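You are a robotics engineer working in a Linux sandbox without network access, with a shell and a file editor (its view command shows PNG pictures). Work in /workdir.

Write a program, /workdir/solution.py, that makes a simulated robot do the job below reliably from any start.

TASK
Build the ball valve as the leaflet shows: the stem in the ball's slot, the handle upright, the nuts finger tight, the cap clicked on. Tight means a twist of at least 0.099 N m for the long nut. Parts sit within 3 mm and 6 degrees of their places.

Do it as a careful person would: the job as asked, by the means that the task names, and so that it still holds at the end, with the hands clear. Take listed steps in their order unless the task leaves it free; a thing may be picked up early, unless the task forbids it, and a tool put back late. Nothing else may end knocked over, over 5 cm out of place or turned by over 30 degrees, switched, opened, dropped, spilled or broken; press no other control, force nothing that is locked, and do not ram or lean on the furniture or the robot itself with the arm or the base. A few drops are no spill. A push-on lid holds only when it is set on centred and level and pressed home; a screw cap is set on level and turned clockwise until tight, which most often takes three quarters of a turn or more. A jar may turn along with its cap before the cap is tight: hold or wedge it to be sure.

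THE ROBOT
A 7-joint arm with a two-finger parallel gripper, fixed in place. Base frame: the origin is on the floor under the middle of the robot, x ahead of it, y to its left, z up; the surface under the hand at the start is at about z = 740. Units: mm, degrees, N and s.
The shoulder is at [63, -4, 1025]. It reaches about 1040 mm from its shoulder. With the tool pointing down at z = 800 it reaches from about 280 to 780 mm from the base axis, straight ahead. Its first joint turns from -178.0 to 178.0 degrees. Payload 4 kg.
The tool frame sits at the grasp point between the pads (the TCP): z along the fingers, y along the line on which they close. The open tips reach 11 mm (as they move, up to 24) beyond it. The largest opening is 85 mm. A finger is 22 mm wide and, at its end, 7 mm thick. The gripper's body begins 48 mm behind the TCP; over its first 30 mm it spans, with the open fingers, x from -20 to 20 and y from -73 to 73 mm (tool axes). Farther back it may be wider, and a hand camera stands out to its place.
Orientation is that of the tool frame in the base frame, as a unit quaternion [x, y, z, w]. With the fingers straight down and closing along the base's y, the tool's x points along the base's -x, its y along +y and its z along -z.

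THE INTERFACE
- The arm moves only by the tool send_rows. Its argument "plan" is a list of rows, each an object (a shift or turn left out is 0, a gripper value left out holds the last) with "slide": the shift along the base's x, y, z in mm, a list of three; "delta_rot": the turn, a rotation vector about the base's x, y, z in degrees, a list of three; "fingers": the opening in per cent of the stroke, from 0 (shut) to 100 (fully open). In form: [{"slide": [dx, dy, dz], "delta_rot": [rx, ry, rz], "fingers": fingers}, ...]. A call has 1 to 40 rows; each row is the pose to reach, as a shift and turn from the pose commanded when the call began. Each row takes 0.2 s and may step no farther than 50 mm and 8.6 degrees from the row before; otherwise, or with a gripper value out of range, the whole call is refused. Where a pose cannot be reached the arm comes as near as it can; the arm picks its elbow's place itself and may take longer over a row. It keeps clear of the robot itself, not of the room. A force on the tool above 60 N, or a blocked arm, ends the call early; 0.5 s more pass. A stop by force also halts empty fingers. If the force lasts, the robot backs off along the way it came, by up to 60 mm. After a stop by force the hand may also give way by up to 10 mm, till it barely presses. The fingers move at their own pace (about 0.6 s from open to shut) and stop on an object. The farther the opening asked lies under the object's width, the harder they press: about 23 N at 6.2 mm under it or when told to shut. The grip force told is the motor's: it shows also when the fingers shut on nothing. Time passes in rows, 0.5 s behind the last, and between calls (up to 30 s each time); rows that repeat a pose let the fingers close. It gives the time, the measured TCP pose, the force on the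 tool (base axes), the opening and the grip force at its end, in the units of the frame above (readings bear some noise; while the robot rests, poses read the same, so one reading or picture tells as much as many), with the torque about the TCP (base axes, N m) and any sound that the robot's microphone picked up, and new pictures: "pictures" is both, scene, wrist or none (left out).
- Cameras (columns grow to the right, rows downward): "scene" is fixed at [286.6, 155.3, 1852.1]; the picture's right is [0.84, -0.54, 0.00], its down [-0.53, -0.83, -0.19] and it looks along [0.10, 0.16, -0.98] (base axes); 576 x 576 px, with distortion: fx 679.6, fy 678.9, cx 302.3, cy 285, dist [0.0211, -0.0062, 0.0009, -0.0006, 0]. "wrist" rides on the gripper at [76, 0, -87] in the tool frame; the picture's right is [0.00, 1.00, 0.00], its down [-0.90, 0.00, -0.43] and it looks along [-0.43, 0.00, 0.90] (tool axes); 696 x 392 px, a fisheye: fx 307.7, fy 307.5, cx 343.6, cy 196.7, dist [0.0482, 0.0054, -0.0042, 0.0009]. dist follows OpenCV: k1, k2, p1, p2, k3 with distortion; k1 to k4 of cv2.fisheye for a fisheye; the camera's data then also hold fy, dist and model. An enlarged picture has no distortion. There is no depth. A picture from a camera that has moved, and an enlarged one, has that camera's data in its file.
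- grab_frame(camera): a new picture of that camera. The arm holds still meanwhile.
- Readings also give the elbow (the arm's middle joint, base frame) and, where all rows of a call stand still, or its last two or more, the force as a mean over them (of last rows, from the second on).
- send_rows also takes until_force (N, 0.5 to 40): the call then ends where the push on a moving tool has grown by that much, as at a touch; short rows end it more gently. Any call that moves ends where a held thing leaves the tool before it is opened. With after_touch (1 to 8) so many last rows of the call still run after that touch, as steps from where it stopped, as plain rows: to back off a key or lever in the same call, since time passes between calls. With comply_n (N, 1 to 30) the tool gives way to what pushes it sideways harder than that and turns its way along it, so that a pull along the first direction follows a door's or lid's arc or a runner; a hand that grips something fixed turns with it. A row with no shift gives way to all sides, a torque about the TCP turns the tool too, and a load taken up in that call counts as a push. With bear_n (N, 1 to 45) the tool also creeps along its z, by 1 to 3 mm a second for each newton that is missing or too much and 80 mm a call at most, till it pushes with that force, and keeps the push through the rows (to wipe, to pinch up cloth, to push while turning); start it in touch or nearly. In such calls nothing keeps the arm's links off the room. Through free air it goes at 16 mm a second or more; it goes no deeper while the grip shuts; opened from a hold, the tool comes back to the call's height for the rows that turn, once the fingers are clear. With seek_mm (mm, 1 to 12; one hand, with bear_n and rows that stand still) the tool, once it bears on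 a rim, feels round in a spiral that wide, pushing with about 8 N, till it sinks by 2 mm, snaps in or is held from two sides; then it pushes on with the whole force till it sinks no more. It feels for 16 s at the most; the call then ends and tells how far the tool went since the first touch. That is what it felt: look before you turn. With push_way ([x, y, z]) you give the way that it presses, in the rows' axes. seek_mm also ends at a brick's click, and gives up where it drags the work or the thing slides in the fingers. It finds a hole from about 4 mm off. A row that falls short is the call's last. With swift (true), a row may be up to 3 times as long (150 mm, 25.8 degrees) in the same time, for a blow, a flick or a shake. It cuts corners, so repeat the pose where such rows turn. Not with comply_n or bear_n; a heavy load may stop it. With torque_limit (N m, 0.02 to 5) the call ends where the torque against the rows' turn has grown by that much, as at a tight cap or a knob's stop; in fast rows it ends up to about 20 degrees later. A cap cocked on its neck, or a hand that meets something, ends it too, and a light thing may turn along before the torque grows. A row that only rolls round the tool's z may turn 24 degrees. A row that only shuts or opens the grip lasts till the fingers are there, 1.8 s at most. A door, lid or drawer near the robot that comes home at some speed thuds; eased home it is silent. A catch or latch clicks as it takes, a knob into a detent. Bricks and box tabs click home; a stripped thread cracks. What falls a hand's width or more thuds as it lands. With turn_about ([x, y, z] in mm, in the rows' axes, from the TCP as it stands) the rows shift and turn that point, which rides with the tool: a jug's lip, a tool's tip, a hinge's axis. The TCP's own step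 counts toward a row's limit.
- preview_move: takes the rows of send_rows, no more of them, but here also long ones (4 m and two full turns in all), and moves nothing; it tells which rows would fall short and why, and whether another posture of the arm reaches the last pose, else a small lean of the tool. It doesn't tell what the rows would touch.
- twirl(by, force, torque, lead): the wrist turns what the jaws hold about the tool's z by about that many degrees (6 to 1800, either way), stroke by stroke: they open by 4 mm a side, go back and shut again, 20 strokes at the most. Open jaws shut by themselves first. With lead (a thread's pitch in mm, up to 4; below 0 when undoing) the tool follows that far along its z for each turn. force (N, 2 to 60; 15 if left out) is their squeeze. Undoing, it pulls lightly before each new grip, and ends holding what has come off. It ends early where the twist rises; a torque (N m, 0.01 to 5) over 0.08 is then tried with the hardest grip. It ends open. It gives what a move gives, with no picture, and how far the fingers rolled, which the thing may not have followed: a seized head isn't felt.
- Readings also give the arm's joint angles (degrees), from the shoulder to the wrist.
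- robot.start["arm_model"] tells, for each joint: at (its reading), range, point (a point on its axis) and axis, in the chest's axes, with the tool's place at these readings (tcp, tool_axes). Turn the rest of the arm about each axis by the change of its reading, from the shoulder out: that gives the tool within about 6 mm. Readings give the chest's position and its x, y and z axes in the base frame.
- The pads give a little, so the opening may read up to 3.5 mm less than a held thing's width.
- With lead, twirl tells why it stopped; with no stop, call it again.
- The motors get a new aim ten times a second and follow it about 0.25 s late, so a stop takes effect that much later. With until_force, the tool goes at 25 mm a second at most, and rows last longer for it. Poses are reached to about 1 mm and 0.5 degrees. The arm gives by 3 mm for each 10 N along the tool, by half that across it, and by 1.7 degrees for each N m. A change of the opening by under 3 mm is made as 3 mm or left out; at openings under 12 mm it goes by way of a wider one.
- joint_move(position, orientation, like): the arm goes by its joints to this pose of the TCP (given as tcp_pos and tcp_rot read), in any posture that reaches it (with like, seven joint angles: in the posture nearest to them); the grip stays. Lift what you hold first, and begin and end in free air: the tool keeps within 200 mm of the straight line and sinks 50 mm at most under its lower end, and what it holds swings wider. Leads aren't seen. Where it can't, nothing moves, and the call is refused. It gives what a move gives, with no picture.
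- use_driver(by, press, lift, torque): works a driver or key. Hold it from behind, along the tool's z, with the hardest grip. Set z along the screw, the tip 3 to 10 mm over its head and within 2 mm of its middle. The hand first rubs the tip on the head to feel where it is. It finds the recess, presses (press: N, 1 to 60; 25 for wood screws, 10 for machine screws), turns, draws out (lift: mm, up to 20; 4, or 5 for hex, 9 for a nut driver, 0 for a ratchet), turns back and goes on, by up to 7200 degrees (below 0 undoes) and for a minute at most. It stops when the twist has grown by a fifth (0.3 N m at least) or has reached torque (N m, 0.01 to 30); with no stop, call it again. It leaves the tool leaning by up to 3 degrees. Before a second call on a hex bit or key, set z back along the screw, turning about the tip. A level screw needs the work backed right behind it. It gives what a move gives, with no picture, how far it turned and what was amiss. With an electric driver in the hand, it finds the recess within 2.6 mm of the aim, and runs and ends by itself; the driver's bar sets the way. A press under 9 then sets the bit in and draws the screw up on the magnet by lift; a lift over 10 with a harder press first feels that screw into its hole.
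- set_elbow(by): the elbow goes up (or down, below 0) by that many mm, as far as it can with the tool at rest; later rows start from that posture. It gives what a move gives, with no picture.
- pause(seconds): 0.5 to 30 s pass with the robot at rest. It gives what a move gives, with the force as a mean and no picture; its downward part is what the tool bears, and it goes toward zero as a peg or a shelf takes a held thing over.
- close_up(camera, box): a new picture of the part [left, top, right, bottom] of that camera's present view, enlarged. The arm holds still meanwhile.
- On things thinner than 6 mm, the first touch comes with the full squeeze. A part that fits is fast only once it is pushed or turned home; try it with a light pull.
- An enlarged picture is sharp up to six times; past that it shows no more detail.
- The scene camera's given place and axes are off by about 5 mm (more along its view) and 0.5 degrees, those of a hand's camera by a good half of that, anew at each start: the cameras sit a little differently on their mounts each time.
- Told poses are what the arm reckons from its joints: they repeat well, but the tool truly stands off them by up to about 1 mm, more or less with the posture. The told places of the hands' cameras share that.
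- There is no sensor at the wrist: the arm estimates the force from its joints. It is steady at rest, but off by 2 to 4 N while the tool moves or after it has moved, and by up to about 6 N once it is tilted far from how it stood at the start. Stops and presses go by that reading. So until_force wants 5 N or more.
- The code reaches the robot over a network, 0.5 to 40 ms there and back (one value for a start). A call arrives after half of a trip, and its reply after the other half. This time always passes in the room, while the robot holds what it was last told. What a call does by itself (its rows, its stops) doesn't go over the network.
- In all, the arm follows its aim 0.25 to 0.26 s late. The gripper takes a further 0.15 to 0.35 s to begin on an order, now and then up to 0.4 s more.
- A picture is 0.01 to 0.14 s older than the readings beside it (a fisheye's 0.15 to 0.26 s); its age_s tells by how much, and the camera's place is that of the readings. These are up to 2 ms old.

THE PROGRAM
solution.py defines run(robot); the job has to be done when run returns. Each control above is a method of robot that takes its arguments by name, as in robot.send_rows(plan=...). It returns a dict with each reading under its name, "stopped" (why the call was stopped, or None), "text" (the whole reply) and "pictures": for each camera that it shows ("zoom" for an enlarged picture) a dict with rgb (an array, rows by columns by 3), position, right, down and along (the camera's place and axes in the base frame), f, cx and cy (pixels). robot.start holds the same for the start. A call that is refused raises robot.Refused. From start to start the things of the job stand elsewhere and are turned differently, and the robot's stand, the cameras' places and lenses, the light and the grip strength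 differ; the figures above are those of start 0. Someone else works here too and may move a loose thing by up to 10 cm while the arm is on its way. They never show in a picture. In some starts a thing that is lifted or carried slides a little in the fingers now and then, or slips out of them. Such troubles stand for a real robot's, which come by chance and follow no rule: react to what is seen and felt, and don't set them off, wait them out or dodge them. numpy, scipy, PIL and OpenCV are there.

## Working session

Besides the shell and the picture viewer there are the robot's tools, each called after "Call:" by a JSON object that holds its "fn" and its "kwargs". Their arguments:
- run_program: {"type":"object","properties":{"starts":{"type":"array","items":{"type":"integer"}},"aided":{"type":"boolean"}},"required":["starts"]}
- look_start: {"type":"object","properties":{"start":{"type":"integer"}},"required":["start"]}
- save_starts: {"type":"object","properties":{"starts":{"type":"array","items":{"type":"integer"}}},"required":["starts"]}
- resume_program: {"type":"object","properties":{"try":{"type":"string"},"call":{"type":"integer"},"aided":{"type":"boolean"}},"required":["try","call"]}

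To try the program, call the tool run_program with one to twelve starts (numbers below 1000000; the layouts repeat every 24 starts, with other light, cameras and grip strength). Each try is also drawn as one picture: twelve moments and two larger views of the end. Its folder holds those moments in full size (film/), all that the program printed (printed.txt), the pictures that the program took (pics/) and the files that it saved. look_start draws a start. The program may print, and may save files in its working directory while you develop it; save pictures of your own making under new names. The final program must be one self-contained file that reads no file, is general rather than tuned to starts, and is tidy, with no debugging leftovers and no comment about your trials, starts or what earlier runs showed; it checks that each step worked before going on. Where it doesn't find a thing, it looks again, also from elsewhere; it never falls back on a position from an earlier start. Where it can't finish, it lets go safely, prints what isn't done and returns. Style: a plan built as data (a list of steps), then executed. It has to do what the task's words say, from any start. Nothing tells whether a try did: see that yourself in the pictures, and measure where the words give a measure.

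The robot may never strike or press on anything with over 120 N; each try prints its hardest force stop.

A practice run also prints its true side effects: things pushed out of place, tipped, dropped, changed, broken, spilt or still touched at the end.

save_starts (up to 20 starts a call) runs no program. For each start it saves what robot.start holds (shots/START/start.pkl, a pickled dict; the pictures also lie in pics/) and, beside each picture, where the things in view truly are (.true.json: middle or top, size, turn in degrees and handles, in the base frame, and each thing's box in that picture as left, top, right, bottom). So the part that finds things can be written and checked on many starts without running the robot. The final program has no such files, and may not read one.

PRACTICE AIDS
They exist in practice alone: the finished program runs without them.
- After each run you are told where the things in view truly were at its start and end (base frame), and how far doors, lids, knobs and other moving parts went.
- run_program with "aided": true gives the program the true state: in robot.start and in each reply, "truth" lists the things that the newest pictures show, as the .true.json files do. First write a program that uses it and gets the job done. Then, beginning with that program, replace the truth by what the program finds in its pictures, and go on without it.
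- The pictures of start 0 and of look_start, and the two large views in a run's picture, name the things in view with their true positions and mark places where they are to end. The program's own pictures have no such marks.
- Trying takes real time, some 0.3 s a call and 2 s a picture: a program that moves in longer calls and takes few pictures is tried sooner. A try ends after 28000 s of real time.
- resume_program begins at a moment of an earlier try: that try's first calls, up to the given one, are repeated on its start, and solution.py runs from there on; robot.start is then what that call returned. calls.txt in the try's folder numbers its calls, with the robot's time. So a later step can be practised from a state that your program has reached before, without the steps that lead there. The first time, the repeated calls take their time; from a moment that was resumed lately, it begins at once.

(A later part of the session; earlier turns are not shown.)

View /tmp/a.png

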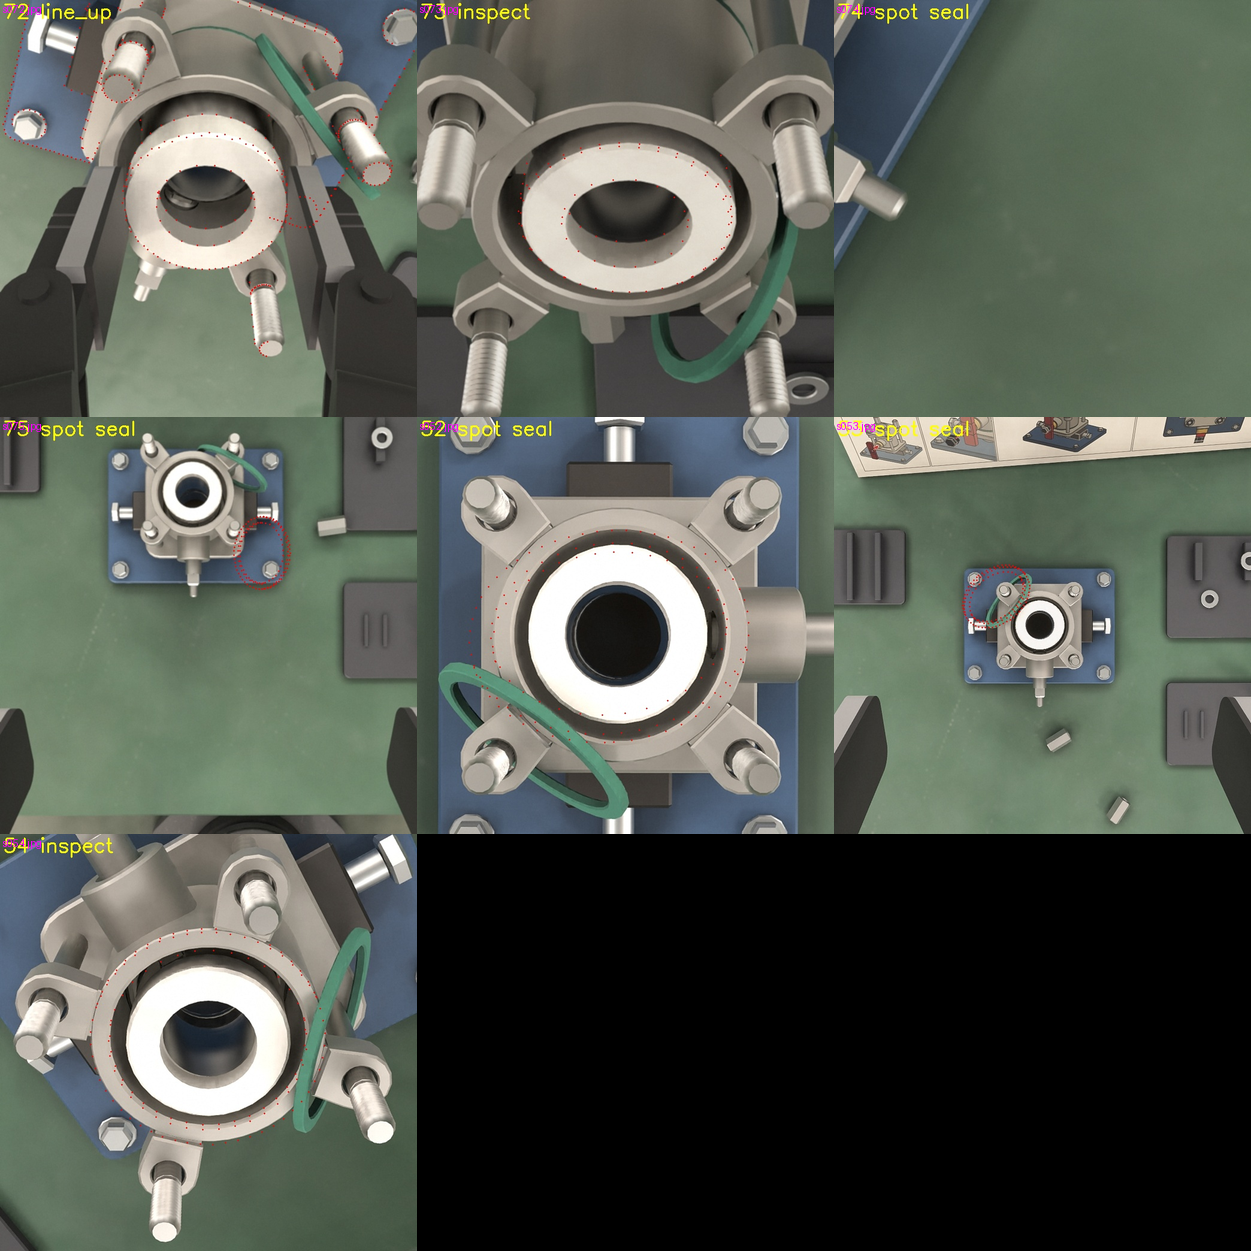

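```bash
cd /workdir; sed -n 1,128p runs/043_start99/log.txt | grep -v "guarded\|plan_fit" | cut -c1-210 | head -100
```

```text
[0 0s] == 0 find the fixture and the parts rss106 cpu1
[17 32s] calibrate [0.52 0.03 4.17] [-0.21  0.03  0.09] [400.04 540.41 740.46] [ -0.02   0.07 -44.96] 0.65
[38 57s]  spot body [0.59] 4cpu 
[38 57s]  spot end [0.62] 2cpu 
[38 57s]  spot seat [0.81, 0.73] 3cpu 
[38 57s]  spot seal [0.95, 0.93] 1cpu 
[38 57s]  spot ball [0.34] 1cpu 
[38 57s]  spot stem [0.4] 8cpu 
[38 57s]  spot handle [0.54] 3cpu 
[38 57s]  spot ring [0.67] 9cpu 
[38 57s]  spot washer [0.9, 0.89, 0.89, 0.8] 3cpu 
[38 57s]  spot nut [0.75, 0.71, 0.65, 0.62] 10cpu 
[38 57s]  spot cap [0.42] 15cpu 
[38 57s] survey 62cpu body[-54, -170] end[-336, -105] seat[42, 107] seat[-201, -79] seal[-255, 59] seal[-170, 55] ball[-211, -152] stem[157, -105] handle[260, -100] ring[208, -101] washer[262, 20] washer[293, 6
[38 57s] == 1 lower seal rss363 cpu67
[41 91s]  spot seal [0.88] 0cpu s000
[45 98s]  measure seal 0.8 [-170.    54.7   15.3    0.    -0.1   45.2] fits [0.87, 0.87, 0.87, 0.8] true-est [-0.85  0.2  -0.95] tilt 0 yaw 3 0cpu s001
[45 98s]  plan_aside w7 s1.35 o17 pick yaw -15 tilt 10 roll 139 -> [  50.  -125.     1.4] yaw -45 tilt 10 roll 121 1cpu
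[55 111s] pick SETBACK the fingers did not get hold of the seal [0.83] s002
[55 111s] SETBACK the fingers did not get hold of the seal
[55 111s] == retry 1 lower seal rss363 cpu69
[58 117s]  spot seal [0.87] 0cpu s003
[61 123s]  measure seal 0.71 [-254.6   59.    15.3    0.    -0.1   45.3] fits [0.86, 0.86, 0.86, 0.71] true-est [-1.09  0.23 -1.03] tilt 0 yaw 3 0cpu s004
[61 123s]  plan_aside w7 s1.35 o17 pick yaw -5 tilt 20 roll 139 -> [  50.  -125.     1.4] yaw -75 tilt 20 roll 83 0cpu
[71 136s] pick SETBACK the fingers did not get hold of the seal [0.75] s005
[71 136s] SETBACK the fingers did not get hold of the seal
[71 136s] == retry 1 lower seal rss363 cpu70
[74 142s]  spot seal [0.88] 0cpu s006
[77 148s]  measure seal 0.8 [-170.1   55.9   15.3    0.    -0.1   43.7] fits [0.87, 0.87, 0.87, 0.8] true-est [-0.69  0.41 -0.94] tilt 0 yaw -0 0cpu s007
[77 148s]  plan_aside w7 s1.35 o17 pick yaw -46 tilt 10 roll 106 -> [  50.  -125.     1.4] yaw -45 tilt 10 roll 121 0cpu
[87 160s]  pick g26.4 0.83 moved [-0.  -0.2 -0.   0.   0.   0. ] op 4.0 carry [-0.68  0.   -0.99] s008
[94 176s]  spot seal [0.87] 0cpu s009
[97 182s]  measure seal 0.8 [-252.6   56.4   15.3    0.    -0.1   45.4] fits [0.84, 0.83, 0.83, 0.8] true-est [-0.21  0.06 -1.03] tilt 0 yaw -5 0cpu s010
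[97 182s]  plan_aside w7 s1.35 o17 pick yaw -155 tilt -20 roll -3 -> [-125.  -100.     1.4] yaw -15 tilt -20 roll 142 0cpu
[107 198s] pick SETBACK the fingers did not get hold of the seal [0.83] s011
[107 198s] SETBACK the fingers did not get hold of the seal
[107 198s] == retry 1 lower seal rss363 cpu74
[111 206s]  spot seal [0.86] 0cpu s012
[114 209s]  measure seal 0.77 [  48.8 -123.4    1.3    0.    -0.1   44.8] fits [0.82, 0.82, 0.81, 0.78] true-est [-0.49  0.05 -0.86] tilt 0 yaw 1 0cpu s013
[124 220s]  pick g26.1 0.8 moved [0.1 0.1 0.  0.  0.  0. ] op 6.4 carry [-0.27  0.   -0.87] s014
[125 223s]    ! send_rows stopped in row 12: the held thing left the tool; the commanded pose is now the measured one J 
[125 223s] LOST seal [  4.7 -14.8 124.1]
[125 223s] SETBACK the seal slipped out of the fingers
[125 223s] == retry 1 lower seal rss363 cpu75
[128 226s]  spot seal [0.0] 1cpu s015
[131 232s]  spot seal [0.52] 1cpu s016
[135 240s]  spot seal [0.56] 1cpu s017
[138 245s]  measure seal 0.73 [  11.6  -95.6   25.9  -66.8  -29.7 -112.2] fits [0.74, 0.73, 0.74] true-est [-0.81 -0.19 -0.47] tilt 120 yaw -24 0cpu s018
[141 250s]  spot seal [0.87] 0cpu s019
[145 258s]  measure seal 0.72 [-252.8   52.    15.3    0.    -0.1   44.9] fits [0.78, 0.77, 0.77, 0.72] true-est [-1.48  0.16 -1.03] tilt 0 yaw 3 0cpu s020
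[145 258s]  plan_aside w7 s1.35 o17 pick yaw -125 tilt -20 roll 26 -> [  75.  -200.     1.4] yaw -45 tilt -20 roll 138 0cpu
[155 272s]  pick g26.1 0.79 moved [-0.1 -0.1 -0.   0.   0.   0. ] op 4.4 carry [ 0.22  0.   -2.01] s021
[163 289s]  spot seal [0.86] 0cpu s022
[166 292s]  measure seal 0.73 [  77.4 -196.1    1.3    0.    -0.1   45.4] fits [0.82, 0.83, 0.82, 0.73] true-est [-0.23 -0.11 -0.89] tilt 0 yaw 73 0cpu s023
[176 304s]  pick g18.7 0.76 moved [ 0.4 -0.1  0.   0.   0.   0. ] op 6.8 carry [ 0.62  0.   -0.8 ] s024
[179 309s]  line_up firm 0.77 [-1.2  0.1 -0.   0.  -0.  -0. ] slid 0.8 [-1.1  0.2 -0.3  0.2 -0.2 -0. ] onto 0.64 [-0.1  0.1  0.  -0. ] op 6.8 s025
[183 315s]  line_up firm 0.84 [ 0.2 -0.1 -0.   0.  -0.  -0. ] slid 0.84 [ 0.3 -0.  -0.3  0.1 -0.1 -0. ] onto 0.6 [-0.4  0.  -0.   0. ] op 6.8 s026
[194 332s]   push from [-0.1  0.2 65.8] [(0.4, 10), (1.5, 17), (2.0, 23), (2.3, 26), (2.5, 29)]
[196 334s]    ! send_rows stopped in row 1: the held thing left the tool; the commanded pose is now the measured one J 
[203 346s]   push from [-0.3  0.1 66.3] [(0.3, 10), (0.9, 16), (1.4, 24), (1.6, 26), (1.8, 29)]
[204 347s]    ! send_rows stopped in row 4: the held thing left the tool; the commanded pose is now the measured one J 
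[208 354s]  inspect seal False [0.69] coat [0.99 0.98] [-0.  -0.   3.1 -0.7  0.6  0. ] true-est [-1.19  1.06  4.33] tilt 1 yaw 48 s027
[218 368s]   push from [ 0.3  0.1 65.2] [(0.3, 9), (1.1, 17), (2.2, 24), (2.6, 32), (2.7, 41), (2.7, 44), (5.7, 44), (5.8, 46)]
[219 370s]    ! send_rows stopped in row 7: the held thing left the tool; the commanded pose is now the measured one J 
[220 371s]    ! send_rows stopped in row 3: the held thing left the tool; the commanded pose is now the measured one J 
[229 387s]   push from [ 0.1 -0.2 62.1] [(0.5, 11), (1.6, 17), (2.0, 25), (2.4, 33), (2.6, 40), (2.7, 44), (2.8, 47)]
[230 390s]    ! send_rows stopped in row 7: the held thing left the tool; the commanded pose is now the measured one J 
[234 396s]  inspect seal True [0.82] coat [0.51 0.96] [ 0.   0.  -1.2 -1.  -0.4  0. ] true-est [-0.48  0.36  0.34] tilt 0 yaw 47 s028
[234 396s] == 2 lower seat, cup up rss363 cpu85
[238 402s]  spot seat [0.82] 1cpu s029
[245 431s] SETBACK the arm did not get there
[245 431s] == retry 2 lower seat, cup up rss363 cpu86
[248 436s]  spot seat [0.84] 1cpu s030
[255 465s] SETBACK the arm did not get there
[255 465s] == retry 2 lower seat, cup up rss363 cpu88
[258 470s]  spot seat [0.83] 1cpu s031
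[261 477s]  measure seat 0.86 [ 42.1 107.3   5.5   0.   -0.1  44. ] fits [0.87, 0.86, 0.38, 0.76, 0.87] true-est [-0.71 -0.14  0.21] tilt 0 yaw -101 0cpu s032
[271 489s]  pick g29.5 0.9 moved [0.  0.3 0.  0.  0.  0. ] op 41.6 carry [-0.26  0.    0.16] s033
[274 493s]  line_up firm 0.77 [-0.2 -0.4 -0.   0.  -0.   0. ] slid 0.82 [ 0.1 -0.5 -0.6  0.1 -0.1 -0. ] onto 0.64 [-0.1  0.1  0.   0. ] op 41.6 s034
[278 499s]  line_up firm 0.63 [-0.7 -0.1 -0.   0.  -0.   0. ] slid 0.8 [ 0.1 -0.1 -1.5 -0.  -0.1  0. ] onto 0.64 [-0.1  0.2  0.   0. ] op 41.6 s035
[285 507s]  inspect seat True [0.72] coat [0.99 0.99] [ 0.   0.1 -0.3  0.5  0.2 -0.1] true-est [-0.49  0.35  0.24] tilt 0 yaw -65 s036
[285 507s] == 3 ball, slot to the front rss363 cpu91
[288 512s]  spot ball [0.38] 0cpu s037
[291 515s]  measure ball 0.31 [-210.4 -151.4   15.8    0.    -0.1   46.8] fits [0.52, 0.52, 0.52, 0.48] true-est [-1.56 -0.14 -0.6 ] tilt 0 yaw -83 0cpu s038
[294 519s]  slot 0.02 [-210.4 -151.9   15.8    0.    -0.1   54.6] seen from -25 true-est [-1.57  0.36 -0.6 ] tilt 0 yaw -83 s039
[297 524s]  slot 0.03 [-210.3 -151.4   15.8   -0.    -0.1   74.7] seen from 45 true-est [-1.65 -0.1  -0.6 ] tilt 0 yaw -83 s040
[302 535s]  slot 0.7 [-211.  -151.9   15.8    0.1   -0.   -82.1] seen from 21 true-est [-0.97  0.35 -0.6 ] tilt 0 yaw -83 s041
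[312 547s]  pick g29.8 0.6 moved [0.1 0.2 0.  0.  0.  0. ] op 41.1 carry [-0.16  0.   -1.08] s042
[315 554s]  line_up firm 0.64 [ 0.4 -0.2 -0.  -0.  -0.   0. ] slid 0.57 [-0.2  0.   1.9 -0.5  1.7  0.1] onto 0.59 [-0.2 -0.1 -0.   0. ] op 41.1 s043
[319 559s]  line_up firm 0.52 [-0.8  0.  -0.  -0.  -0.   0. ] slid 0.7 [ 0.1 -0.1 -1.5 -0.1 -0.2  0.2] onto 0.54 [-0.1 -0.1 -0.  -0. ] op 41.1 s044
[326 569s]  slot 0.76 [-0.  -0.  63.1  0.7 -0.2 -0.7] seen from 0 true-est [-1.18  1.06 -0.57] tilt 0 yaw -1 s045
[326 569s]  inspect ball True [0.68] coat [1.  0.7] [-0.  -0.   0.3  0.7 -0.2 -0.7] true-est [-1.21  1.05 -0.27] tilt 0 yaw -1 s046
[326 569s] == 4 centre body rss363 cpu94
[330 575s]  spot body [0.06] 3cpu s047
[333 584s]  spot body [0.61] 4cpu s048
[336 592s]  spot body [0.63] 4cpu s049
[339 599s]  measure body 0.62 [ -31.4 -114.1   21.8    0.1   -0.   -27.9] fits [0.66, 0.66, 0.66, 0.63, 0.63, 0.6, 0.64] true-est [-3.11 -4.3   0.61] tilt 0 yaw -28 2cpu s050
[349 614s]  pick g29.6 0.64 moved [ 0.  -0.2 -0.  -0.   0.   0. ] op 58.7 carry [-0.39  0.   -0.24] s051
[352 619s]  line_up firm 0.57 [ 0.2 -0.5  0.  -0.   0.   0. ] slid 0.62 [ 0.  -0.6  0.4 -0.1  0.1  0.1] onto 0.54 [ 0.  -0.2 -0.   0. ] op 58.7 s052
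[356 623s]  line_up firm 0.6 [-0.5 -0.3 -0.  -0.   0.   0. ] slid 0.62 [-0.4 -0.3 -0.2 -0.1  0.1  0.1] onto 0.49 [ 0. -0. -0. -0.] op 58.7 s053
```

```bash
cd /workdir; sed -n 238,262p runs/043_start99/calls.txt | cut -c1-260; grep -h "SETBACK" runs/043_start*/log.txt | grep -v "pick SETBACK" | sed 's/.*SETBACK //' | sort | uniq -c | sort -rn | head -20; grep -H "reach" runs/043_start*/log.txt | cut -c10-260 | head -12
```

```text
238 401.9 s close_up
239 407.9 s send_rows
240 409.6 s send_rows
241 411.5 s send_rows
242 418.1 s joint_move
243 422.8 s send_rows
244 424.7 s send_rows
245 431.4 s joint_move
246 434.7 s send_rows
247 435.8 s pause
248 435.8 s close_up
249 441.8 s send_rows
250 443.3 s send_rows
251 445.4 s send_rows
252 452.1 s joint_move
253 456.8 s send_rows
254 458.7 s send_rows
255 465.4 s joint_move
256 468.7 s send_rows
257 469.8 s pause
258 469.8 s close_up
259 475.9 s send_rows
260 477.1 s pause
261 477.1 s close_up
262 479.2 s send_rows
     25 the fingers did not get hold of the washer
     23 no seal was found
      8 the fingers did not get hold of the ring
      4 the washer slipped out of the fingers
      4 the fingers did not get hold of the stem
      4 the fingers did not get hold of the seal
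      3 the seal slipped out of the fingers
      2 the washer cannot be gripped where it lies
      2 the seat slipped out of the fingers
      2 the seat has been moved
      2 the ring slipped out of the fingers
      2 the ball has been moved
      2 the arm did not get there
      1 the stem slipped out of the fingers
      1 the nut slipped out of the fingers
      1 the handle is not upright
      1 the fingers did not get hold of the seat
start102/log.txt:[32 50s]    ! send_rows out of reach, approached as far as the arm can: row 7 (row 7: joint 1 at its end (1 is at the shoulder); short by 28.0 mm and 0.0 degrees) J [-175, -51, -88, 79, -77, 93, 75]
start102/log.txt:[33 51s]    ! set_elbow out of reach, approached as far as the arm can: row 1 J [-175, -51, -88, 79, -77, 93, 75]
start102/log.txt:[34 52s]    ! send_rows out of reach, approached as far as the arm can: row 1 (row 1: joint 1 at its end (1 is at the shoulder); short by 31.0 mm and 0.0 degrees) J [-175, -50, -89, 79, -76, 92, 76]
start102/log.txt:[35 53s]    ! set_elbow out of reach, approached as far as the arm can: row 1 J [-175, -50, -90, 79, -75, 91, 75]
start102/log.txt:[36 54s]    ! send_rows out of reach, approached as far as the arm can: row 1 (row 1: joint 1 at its end (1 is at the shoulder); short by 18.0 mm and 0.0 degrees) J [-175, -48, -89, 77, -74, 92, 74]
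start102/log.txt:[65 132s]    ! set_elbow out of reach, approached as far as the arm can: row 1 J [-170, -36, -151, 92, -19, 58, -64]
start102/log.txt:[77 149s]    ! set_elbow out of reach, approached as far as the arm can: row 1 J [-171, -39, -152, 102, -24, 46, 30]
start102/log.txt:[86 165s]    ! set_elbow out of reach, approached as far as the arm can: row 1 J [-171, -39, -152, 102, -25, 46, 121]
start102/log.txt:[94 180s]    ! set_elbow out of reach, approached as far as the arm can: row 1 J [-173, -42, -154, 83, -16, 69, 21]
start102/log.txt:[115 212s]    ! set_elbow out of reach, approached as far as the arm can: row 1 J [-168, -33, -148, 97, -21, 56, -63]
start102/log.txt:[127 229s]    ! set_elbow out of reach, approached as far as the arm can: row 1 J [-175, -51, -154, 67, -15, 85, 18]
start102/log.txt:[179 310s]    ! set_elbow out of reach, approached as far as the arm can: row 1 J [-167, -36, -152, 109, 1, 58, -138]
```

```bash
cd /workdir; grep -A70 "== 25 " runs/043_start103/log.txt | grep -v "spot\|== retry\|\] SETBACK" | cut -c1-220 | head -50; grep -A12 "== 28 " runs/043_start101/log.txt | cut -c1-200 | head -16
```

```text
[857 2218s] == 25 gland ring rss366 cpu231
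[864 2227s]  measure ring 0.76 [ 208.8 -100.3   17.   -19.5  116.2  115.8] fits [0.82, 0.82, 0.6, 0.82, 0.84, 0.84, 0.82, 0.77] true-est [ 0.37  1.14 -0.49] tilt 90 yaw -0 1cpu s138
[864 2227s]  plan_fit None 0cpu
[864 2227s]  plan_aside w22 s7.5 o32 pick yaw 179 tilt 30 roll 15 -> [-100. -125.   11.] yaw -165 tilt 30 roll -3 0cpu
[875 2243s]  pick g41.1 0.88 moved [ 0.4  0.6 -0.  -0.   0.   0. ] op 21.6 carry [-0.21  0.   -0.67] s139
[876 2248s]    ! send_rows heard: thud / stopped in row 18: the held thing left the tool; the commanded pose is now the measured one J 
[876 2248s] LOST ring [ -22.9 -118.6  105.6]
[883 2259s]  measure ring 0.65 [-19.  -86.1   5.1  -0.    0.   41.7] fits [0.77, 0.77, 0.47, 0.76, 0.76, 0.77, 0.47, 0.7] true-est [-0.28  0.58 -0.51] tilt 180 yaw 77 1cpu s141
[883 2259s]  plan_fit None 1cpu
[883 2259s]  plan_aside w22 s7.5 o32 pick yaw -88 tilt 30 roll 64 -> [-100.  -125.    11.4] yaw 75 tilt -55 roll -146 3cpu
[894 2283s] pick SETBACK the fingers did not get hold of the ring [0.91] s142
[900 2295s]  measure ring 0.66 [-13.  -85.7   5.1  -0.    0.   41.6] fits [0.86, 0.86, 0.47, 0.85, 0.85, 0.85, 0.45, 0.71] true-est [ 0.09  0.89 -0.51] tilt 180 yaw 80 1cpu s144
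[906 2304s]  measure ring 0.69 [-13.3 -85.8   5.1  -0.    0.   44.9] fits [0.8, 0.8, 0.44, 0.8, 0.79, 0.8, 0.44, 0.75] true-est [ 0.4   0.99 -0.51] tilt 180 yaw 80 1cpu s146
[906 2304s]  plan_fit None 2cpu
[906 2304s]  plan_aside w22 s7.5 o32 pick yaw -75 tilt 30 roll 76 -> [-100.  -125.    11.4] yaw 75 tilt -55 roll -146 4cpu
[917 2328s] pick SETBACK the fingers did not get hold of the ring [0.91] s147
[924 2340s]  measure ring 0.73 [ -7.9 -86.1   5.1  -0.    0.   45.4] fits [0.78, 0.78, 0.43, 0.77, 0.78, 0.46, 0.78, 0.75] true-est [-0.03  0.59 -0.51] tilt 180 yaw 87 1cpu s149
[924 2340s]  plan_fit None 2cpu
[924 2340s]  plan_aside w22 s7.5 o32 pick yaw -75 tilt 30 roll 78 -> [-100.  -125.    11.4] yaw 75 tilt -55 roll -146 5cpu
[934 2360s] pick SETBACK the fingers did not get hold of the ring [0.92] s150
[940 2370s]  measure ring 0.71 [  1.6 -81.5   5.1  -0.    0.   44. ] fits [0.76, 0.76, 0.49, 0.75, 0.75, 0.49, 0.76, 0.73] true-est [-0.3   0.95 -0.52] tilt 180 yaw 77 1cpu s152
[940 2370s]  plan_fit None 2cpu
[940 2370s]  plan_aside w22 s7.5 o29 pick yaw -66 tilt 30 roll 87 -> [-100.  -125.    11.4] yaw 75 tilt -55 roll -146 6cpu
[950 2392s] pick SETBACK the fingers did not get hold of the ring [0.9] s153
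[956 2402s]  measure ring 0.82 [  7.1 -77.6   5.1  -0.    0.   43.3] fits [0.86, 0.86, 0.5, 0.86, 0.86, 0.46, 0.86, 0.84] true-est [-0.19  1.31 -0.52] tilt 180 yaw 80 1cpu s155
[956 2402s]  plan_fit None 1cpu
[956 2402s]  plan_aside w22 s7.5 o27 pick yaw -157 tilt -10 roll 22 -> [-100.  -125.     5.1] yaw -45 tilt -10 roll 122 10cpu
[966 2428s]  pick g35.6 0.79 moved [ 0.1  0.4 -0.   0.   0.   0. ] op 22.0 carry [-0.2   0.   -0.56] s156
[967 2434s]    ! send_rows stopped in row 23: the held thing left the tool; the commanded pose is now the measured one J 
[967 2434s] LOST ring [ -89.5 -119.7   25. ]
[979 2454s]  measure ring 0.68 [ -47.9 -104.1    5.1   -0.     0.    43.6] fits [0.81, 0.81, 0.44, 0.8, 0.8, 0.81, 0.4, 0.75] true-est [ 0.41  0.28 -0.5 ] tilt 180 yaw -177 1cpu s160
[979 2454s]  plan_fit None 1cpu
[979 2454s]  plan_aside w22 s7.5 o32 pick yaw -116 tilt 30 roll 38 -> [-150.   -50.    11.4] yaw 105 tilt -55 roll -124 4cpu
[989 2474s] pick SETBACK the fingers did not get hold of the ring [0.91] s161
[995 2486s]  measure ring 0.75 [ -41.5 -107.2    5.1   -0.     0.    46.5] fits [0.87, 0.87, 0.44, 0.87, 0.86, 0.87, 0.86, 0.83] true-est [-0.42  0.53 -0.5 ] tilt 180 yaw -173 1cpu s163
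[995 2486s]  plan_fit None 1cpu
[995 2486s]  plan_aside w22 s7.5 o32 pick yaw -83 tilt 30 roll 65 -> [-125.  -125.    11.4] yaw 75 tilt -55 roll -148 4cpu
[1003 2504s]    ! send_rows stopped in row 1: the held thing left the tool; the commanded pose is now the measured one J 
[1005 2506s] pick SETBACK the fingers did not get hold of the ring [0.91] s164
[1011 2517s]  measure ring 0.66 [ -15.8 -104.9    5.1   -0.     0.    46.5] fits [0.84, 0.84, 0.41, 0.83, 0.83, 0.83, 0.42, 0.7] true-est [-26.11  -1.77  -0.5 ] tilt 180 yaw -173 1cpu s166
[1011 2517s]  plan_fit None 1cpu
[1011 2517s]  plan_aside w22 s7.5 o32 pick yaw 126 tilt 0 roll -61 -> [-100.  -125.     5.1] yaw 135 tilt 0 roll -65 10cpu
[1021 2540s]  pick g36.5 0.89 moved [-0.2 -0.2  0.   0.   0.   0. ] op 21.6 carry [ 0.06  0.   -0.85] s167
[898 2268s] == 28 handle upright rss359 cpu189
[909 2296s]  inspect handle False [0.79] coat [0.17 0.96] [ 0.4 -2.2 -0.3  2.4  5.2  0.6] true-est [ 1.24 -3.11 -0.63] tilt 87 yaw -180 s135
[909 2296s] SETBACK the handle is not upright
[909 2296s] == retry 28 handle upright rss359 cpu191
[920 2323s]  inspect handle True [0.81] coat [0.16 0.96] [ 0.7 -2.  -0.4  2.3  2.2  0.9] true-est [ 1.24 -3.11 -0.63] tilt 87 yaw -180 s136
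[920 2323s] == 29 take the hand away rss359 cpu194
[923 2332s]   FINAL body seal [ 1.2  0.1 39.5] yaw -40 tilt 0 [778.0, 781.0]
[923 2332s]   FINAL body seal [ 1.2 -1.3 86.5] yaw 4 tilt 0 [825.0, 828.0]
[923 2332s]   FINAL ball seat [ 0.5 -0.6 46.5] yaw -124 tilt 0 [780.0, 791.0]
[923 2332s]   FINAL ball seat [ 0.5 -0.6 80.5] yaw -7 tilt 180 [815.0, 826.0]
[923 2332s]   FINAL slotted ball [ 1.2  0.1 63.5] yaw 1 tilt 0 [787.0, 819.0]
[923 2332s]   FINAL centre body [ 0.5 -4.8 64.5] yaw 1 tilt 0 [781.0, 827.0]
[923 2332s]   FINAL upper valve end [ 0.5 -0.6 96.5] yaw -180 tilt 0 [822.0, 851.0]
```

```bash
cd /workdir; grep -A32 "== 27 " runs/043_start101/log.txt | grep -v "spot" | cut -c1-200 | head -34; grep "FINAL.*\(stem\|ring\|handle\|cap\)" runs/043_start101/log.txt | cut -c1-120; grep -H "inspect cap\|inspect handle" runs/043_start*/log.txt | cut -c15-170 | head -40; grep -c "J \[-\?1[5-7]" runs/04[0-3]_start*/log.txt | grep -v ":0"
```

```text
[849 2191s] == 27 cap, clicked on rss359 cpu183
[855 2199s]  measure cap 0.63 [303.6 -86.2  14.   90.    3.9   3.9] fits [0.76, 0.76, 0.34, 0.76, 0.76, 0.76, 0.76, 0.56, 0.75]  1cpu s131
[855 2199s]  plan_fit w18.5 s6 o28.5 pick yaw 5 tilt 10 roll -154 -> [  0.  -71.9  61.8] yaw -0 tilt 10 roll 162 0cpu
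[865 2212s]  pick g27.2 0.78 moved [-0.  0. -0.  0.  0.  0.] op 18.5 carry [ 0.66  0.   -0.4 ] s132
[870 2228s]  line_up firm 0.78 [-0.6  0.5 -0.   0.   0.   0. ] slid 0.78 [-0.7  0.6  0.2 -0.2  0.1 -0.2] onto 0.51 [-0.1  0.3  0.   0. ] op 18.5 s133
[872 2231s]   guarded end off [-0.5 -1.8 -0.3] F [-2.47 -5.16 -1.  ] part [ -0.5 -72.   61.5]
[873 2232s]   push from [ -0.2 -80.8  81.6] [(0.3, 7)]
[881 2244s]   push from [ -0.6 -84.3  81.9] [(3.3, 4), (4.1, 12), (4.5, 17), (4.9, 19), (5.2, 21), (5.8, 21)]
[882 2245s]      [  4.1 -77.1  62.7] [-22.6  -1.2  -2.5] 18.5
[883 2246s]      [  3.9 -76.5  62.7] [-23.8  -2.2  -3.2] 18.5
[884 2247s]      [  3.8 -75.7  62.7] [-23.7  -3.3  -3.5] 18.5
[885 2248s]      [  3.8 -75.   62.7] [-22.3  -3.6  -3. ] 18.5
[886 2248s]      [  3.9 -74.3  62.7] [-21.3  -5.4  -2. ] 18.5
[887 2250s]      [  3.9 -74.1  62.7] [-21.3  -5.9  -2. ] 18.5
[888 2250s]    ! send_rows heard: snap J 
[888 2250s]      [  3.4 -73.2  62.5] [-21.1  -8.9  -0.6] 18.5
[889 2252s]  click 15  snap [  0.7 -73.5  62.3] [ 1.63 -0.35  0.9 ] 18.5
[891 2253s]   push from [  1.  -82.4  82.4] [(0.7, 8), (0.9, 12)]
[898 2268s]  inspect cap True [0.86] coat [0.92 0.8 ] [ 0.5 -2.  -0.3  2.  -2.2 -0.2]  s134
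[898 2268s] == 28 handle upright rss359 cpu189
[909 2296s]  inspect handle False [0.79] coat [0.17 0.96] [ 0.4 -2.2 -0.3  2.4  5.2  0.6] true-est [ 1.24 -3.11 -0.63] tilt 87 yaw -180 s135
[909 2296s] SETBACK the handle is not upright
[909 2296s] == retry 28 handle upright rss359 cpu191
[920 2323s]  inspect handle True [0.81] coat [0.16 0.96] [ 0.7 -2.  -0.4  2.3  2.2  0.9] true-est [ 1.24 -3.11 -0.63] tilt 87 yaw -180 s136
[920 2323s] == 29 take the hand away rss359 cpu194
[923 2332s]   FINAL body seal [ 1.2  0.1 39.5] yaw -40 tilt 0 [778.0, 781.0]
[923 2332s]   FINAL body seal [ 1.2 -1.3 86.5] yaw 4 tilt 0 [825.0, 828.0]
[923 2332s]   FINAL ball seat [ 0.5 -0.6 46.5] yaw -124 tilt 0 [780.0, 791.0]
[923 2332s]   FINAL ball seat [ 0.5 -0.6 80.5] yaw -7 tilt 180 [815.0, 826.0]
[923 2332s]   FINAL slotted ball [ 1.2  0.1 63.5] yaw 1 tilt 0 [787.0, 819.0]
[923 2332s]   FINAL centre body [ 0.5 -4.8 64.5] yaw 1 tilt 0 [781.0, 827.0]
[923 2332s]   FINAL upper valve end [ 0.5 -0.6 96.5] yaw -180 tilt 0 [822.0, 851.0]
[923 2332s]   FINAL valve stem [  1.2 -48.   62.5] yaw 0 tilt 93 [795.0, 809.0]
[923 2332s]   FINAL gland ring [  1.2 -53.6  62.5] yaw 179 tilt 87 [787.0, 816.0]
[923 2332s]   FINAL wing handle [  1.2 -63.5  61.5] yaw -180 tilt 87 [766.0, 836.0]
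100/log.txt:[915 2342s]  inspect handle True [0.81] coat [0.92 0.97] [ 1.  -0.2 -0.5  2.6  1.   0.6] true-est [-0.29 -0.37 -1.6 ] tilt 87 yaw -180 s142
100/log.txt:[952 2403s]  inspect cap True [0.82] coat [0.86 0.81] [ 1.1  0.5 -0.5  2.4  0.   0.3]  s147
100/log.txt:[964 2433s]  inspect handle True [0.79] coat [0.1  0.96] [ 1.2  0.5 -0.7  2.6  1.8  0.3] true-est [ 0.42  0.34 -1.6 ] tilt 87 yaw -180 s148
101/log.txt:[849 2191s]  inspect handle True [0.78] coat [0.91 0.96] [ 0.2 -0.1 -0.2  2.7  1.9  2. ] true-est [ 0.53 -0.99 -0.63] tilt 87 yaw -178 s129
101/log.txt:[898 2268s]  inspect cap True [0.86] coat [0.92 0.8 ] [ 0.5 -2.  -0.3  2.  -2.2 -0.2]  s134
101/log.txt:[909 2296s]  inspect handle False [0.79] coat [0.17 0.96] [ 0.4 -2.2 -0.3  2.4  5.2  0.6] true-est [ 1.24 -3.11 -0.63] tilt 87 yaw -180 s135
101/log.txt:[920 2323s]  inspect handle True [0.81] coat [0.16 0.96] [ 0.7 -2.  -0.4  2.3  2.2  0.9] true-est [ 1.24 -3.11 -0.63] tilt 87 yaw -180 s136
102/log.txt:[873 2245s]  inspect handle True [0.74] coat [0.91 0.96] [ 0.9 -0.2 -0.5  2.5  0.9  1.2] true-est [ 1.81 -0.45 -1.35] tilt 93 yaw 0 s130
102/log.txt:[940 2339s]  inspect cap True [0.76] coat [0.87 0.78] [ 1.7  0.  -0.8  2.6  0.5  0.6]  s138
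102/log.txt:[949 2356s]  inspect handle True [0.76] coat [0.08 0.96] [ 1.  -0.9 -0.5  2.3  2.   1.5] true-est [ 1.81 -0.45 -1.35] tilt 93 yaw 1 s139
103/log.txt:[1155 2760s]  inspect handle False [0.68] coat [0.92 0.94] [ 0.5 -2.2 -0.3  4.6  2.8  0.6] true-est [ 0.61 -1.03 -1.56] tilt 85 yaw -179 s189
103/log.txt:[1166 2788s]  inspect handle True [0.79] coat [0.9  0.96] [ 1.1  0.6 -0.6  0.4  1.1  0.3] true-est [ 0.61  1.8  -1.56] tilt 90 yaw -179 s190
103/log.txt:[1213 2854s]  inspect cap True [0.82] coat [0.89 0.83] [ 1.7 -0.3 -0.7  2.4 -1.5  0.5]  s195
103/log.txt:[1224 2881s]  inspect handle True [0.79] coat [0.05 0.95] [ 0.9 -0.3 -0.5  2.5  1.   0.3] true-est [-0.1   1.09 -1.56] tilt 87 yaw 180 s196
105/log.txt:[1015 2496s]  inspect handle True [0.71] coat [0.92 0.94] [ 0.7 -0.9 -0.4  2.3  1.1  0.6] true-est [-0.51 -1.09 -0.82] tilt 93 yaw -0 s162
105/log.txt:[1080 2598s]  inspect cap True [0.84] coat [0.9  0.84] [ 1.  -0.4 -0.5  2.4 -0.4  0.2]  s170
105/log.txt:[1091 2626s]  inspect handle True [0.74] coat [0.07 0.95] [ 1.  -0.4 -0.5  2.6  1.4  1. ] true-est [-0.51 -0.09 -0.82] tilt 93 yaw -0 s171
106/log.txt:[963 2384s]  inspect handle True [0.78] coat [0.9  0.95] [ 0.7  0.4 -0.4  2.4  1.6  0.3] true-est [ 0.55  1.58 -1.62] tilt 93 yaw 0 s155
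106/log.txt:[1008 2449s]  inspect cap True [0.83] coat [0.87 0.74] [  1.3   0.1  -0.6   2.6 -14.4   0.2]  s160
106/log.txt:[1017 2465s]  inspect handle True [0.79] coat [0.05 0.96] [ 0.7  0.3 -0.4  2.5  0.6  0.9] true-est [ 0.55  1.58 -1.62] tilt 93 yaw 0 s161
107/log.txt:[906 2273s]  inspect handle True [0.7] coat [0.92 0.95] [ 0.5 -0.1 -0.3  2.5  1.6  0.6] true-est [-0.11 -1.16 -0.64] tilt 93 yaw -0 s139
107/log.txt:[953 2341s]  inspect cap True [0.84] coat [0.88 0.85] [ 0.8 -0.  -0.5  2.6  0.7  0.3]  s144
107/log.txt:[962 2358s]  inspect handle True [0.71] coat [0.02 0.95] [ 0.3  0.2 -0.2  2.6  0.7  0.5] true-est [ 0.59 -0.45 -0.64] tilt 93 yaw -0 s145
96/log.txt:[974 2381s]  inspect handle True [0.79] coat [0.89 0.96] [-0.4  0.1  0.   2.4  2.1  1.2] true-est [-0.93  1.23 -0.44] tilt 93 yaw 1 s152
96/log.txt:[1020 2446s]  inspect cap True [0.85] coat [0.88 0.81] [ 1.3 -0.1 -0.6  2.6  2.8  0.7]  s157
96/log.txt:[1029 2463s]  inspect handle True [0.8] coat [0.03 0.96] [ 0.6 -0.  -0.4  2.7  1.2  0.6] true-est [ 0.48  1.22 -0.44] tilt 93 yaw 1 s158
97/log.txt:[870 2246s]  inspect handle True [0.78] coat [0.9  0.95] [ 0.3  0.3 -0.3  2.4  2.1  1.5] true-est [ 0.83 -1.09 -0.75] tilt 87 yaw -179 s138
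97/log.txt:[915 2309s]  inspect cap True [0.83] coat [0.88 0.8 ] [ 1.1  0.  -0.5  2.4  0.9  0.5]  s143
97/log.txt:[924 2326s]  inspect handle True [0.78] coat [0.04 0.94] [ 0.7 -0.  -0.4  2.5  1.8  1. ] true-est [ 2.25 -1.09 -0.75] tilt 87 yaw -180 s144
98/log.txt:[1025 2456s]  inspect handle True [0.78] coat [0.92 0.97] [ 0.2 -1.6 -0.2  2.7  1.6  0.9] true-est [ 0.   -0.93 -0.94] tilt 87 yaw -180 s164
98/log.txt:[1091 2558s]  inspect cap True [0.8] coat [0.89 0.8 ] [ 0.7  0.2 -0.4  2.2  1.6  0.4]  s172
98/log.txt:[1102 2586s]  inspect handle True [0.79] coat [0.04 0.96] [ 0.6  0.3 -0.4  2.6  1.   0.3] true-est [ 0.    0.49 -0.95] tilt 87 yaw -180 s173
runs/041_start78/log.txt:24
runs/041_start85/log.txt:11
runs/042_start88/log.txt:4
runs/043_start102/log.txt:20
```

```bash
cd /workdir; for s in 96 98 105; do grep -A24 "== 5 stem" runs/043_start$s/log.txt | grep  "measure\|plan_\|pick\|LOST" | cut -c1-220 | head -9; echo; done
```

```text
[200 338s]  measure stem 0.73 [ 156.6 -105.4   12.    90.1    0.     0.1] fits [0.77, 0.77, 0.42, 0.76, 0.62, 0.7, 0.61, 0.75, 0.77] true-est [0.02 1.25 0.72] tilt 90 yaw -0 1cpu s029
[200 338s]  plan_fit w12 s2.5 o22 pick yaw 0 tilt 0 roll -166 -> [  0.  -45.2  62.8] yaw -0 tilt -0 roll 176 0cpu
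[208 354s]    ! send_rows stopped in row 1: the held thing left the tool; the commanded pose is now the measured one J 
[211 357s] pick SETBACK the fingers did not get hold of the stem [0.8] s030
[218 366s]  measure stem 0.74 [ 156.9 -105.4   12.    90.1   -0.2   -0.2] fits [0.78, 0.78, 0.78, 0.77, 0.63, 0.7, 0.62, 0.76, 0.77] true-est [-0.22  1.26  0.72] tilt 90 yaw -0 1cpu s032
[218 366s]  plan_fit w12 s2.5 o22 pick yaw -0 tilt 0 roll -166 -> [  0.  -45.2  62.8] yaw -0 tilt -0 roll 176 0cpu
[225 376s]    ! send_rows stopped in row 1: the held thing left the tool; the commanded pose is now the measured one J 
[228 379s] pick SETBACK the fingers did not get hold of the stem [0.79] s033
[234 386s]  measure stem 0.75 [ 156.4 -105.    12.    90.1   -0.2   -0.1] fits [0.78, 0.78, 0.78, 0.76, 0.67, 0.71, 0.63, 0.77, 0.78] true-est [0.28 0.82 0.72] tilt 90 yaw -0 1cpu s035

[239 381s]  measure stem 0.75 [ 156.9 -104.8   12.    90.    -0.    -0. ] fits [0.8, 0.8, 0.42, 0.79, 0.67, 0.74, 0.65, 0.78, 0.8] true-est [ 0.09 -0.19  0.14] tilt 90 yaw 0 1cpu s039
[239 381s]  plan_fit w12 s2.5 o22 pick yaw -0 tilt 0 roll -164 -> [ -0.  -45.2  62.8] yaw -0 tilt 0 roll 175 0cpu
[250 400s] pick SETBACK the fingers did not get hold of the stem [0.79] s040
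[257 409s]  measure stem 0.71 [ 157.1 -105.    12.    90.     0.2    0.2] fits [0.78, 0.78, 0.78, 0.76, 0.59, 0.7, 0.61, 0.76, 0.74] true-est [-0.06 -0.07  0.14] tilt 90 yaw 0 1cpu s042
[257 409s]  plan_fit w12 s2.5 o22 pick yaw 0 tilt 0 roll -164 -> [ -0.  -45.2  62.8] yaw -0 tilt 0 roll 175 0cpu
[267 421s]  pick g38.4 0.8 moved [ 0.1 -0.   0.  -0.  -0.  -0. ] op 11.6 carry [ 0.01  0.   -0.69] s043
[268 424s]    ! send_rows stopped in row 14: the held thing left the tool; the commanded pose is now the measured one J 
[268 424s] LOST stem [  0.3 -81.1 101.4]
[274 440s]  measure stem 0.48 [ 20.4 -85.4   6.1 -71.  -69.2 -72.9] fits [0.51, 0.49, 0.36, 0.48, 0.48, 0.51, 0.48, 0.51] true-est [-0.58 -9.93  0.1 ] tilt 90 yaw -3 1cpu s045

[236 403s]  measure stem 0.61 [ 156.7 -104.9   12.    89.9    0.1   -0.1] fits [0.68, 0.67, 0.38, 0.65, 0.57, 0.63, 0.54, 0.61, 0.65] true-est [-1.37 -0.95  0.02] tilt 90 yaw -0 1cpu s038
[236 403s]  plan_fit w12 s2.5 o22 pick yaw -0 tilt -10 roll -171 -> [  0.  -45.2  62.8] yaw -0 tilt -10 roll 168 0cpu
[244 420s]    ! send_rows stopped in row 1: the held thing left the tool; the commanded pose is now the measured one J 
[247 423s] pick SETBACK the fingers did not get hold of the stem [0.76] s039
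[254 433s]  measure stem 0.66 [ 157.6 -105.1   12.    89.9    0.3    0.1] fits [0.71, 0.71, 0.71, 0.68, 0.55, 0.62, 0.53, 0.69, 0.7] true-est [-1.3  -0.69  0.02] tilt 90 yaw -0 1cpu s041
[254 433s]  plan_fit w12 s2.5 o22 pick yaw 0 tilt -10 roll -171 -> [  0.  -45.2  62.8] yaw -0 tilt -10 roll 168 0cpu
[264 446s]  pick g22.9 0.71 moved [-0.3 -0.2  0.  -0.   0.   0. ] op 11.6 carry [ 0.37  0.   -0.67] s042
[280 471s]  measure seat 0.76 [-187.2  -11.4    5.5 -128.1 -126.4    0.2] fits [0.81, 0.81, 0.37, 0.67, 0.76] true-est [-1.36  0.16  0.13] tilt 180 yaw -0 0cpu s046
[280 471s]  plan_fit w41.8 s-1 o51.8 pick yaw 89 tilt 0 roll -123 -> [ 0.  0. 80.] yaw 90 tilt -0 roll -102 0cpu
```

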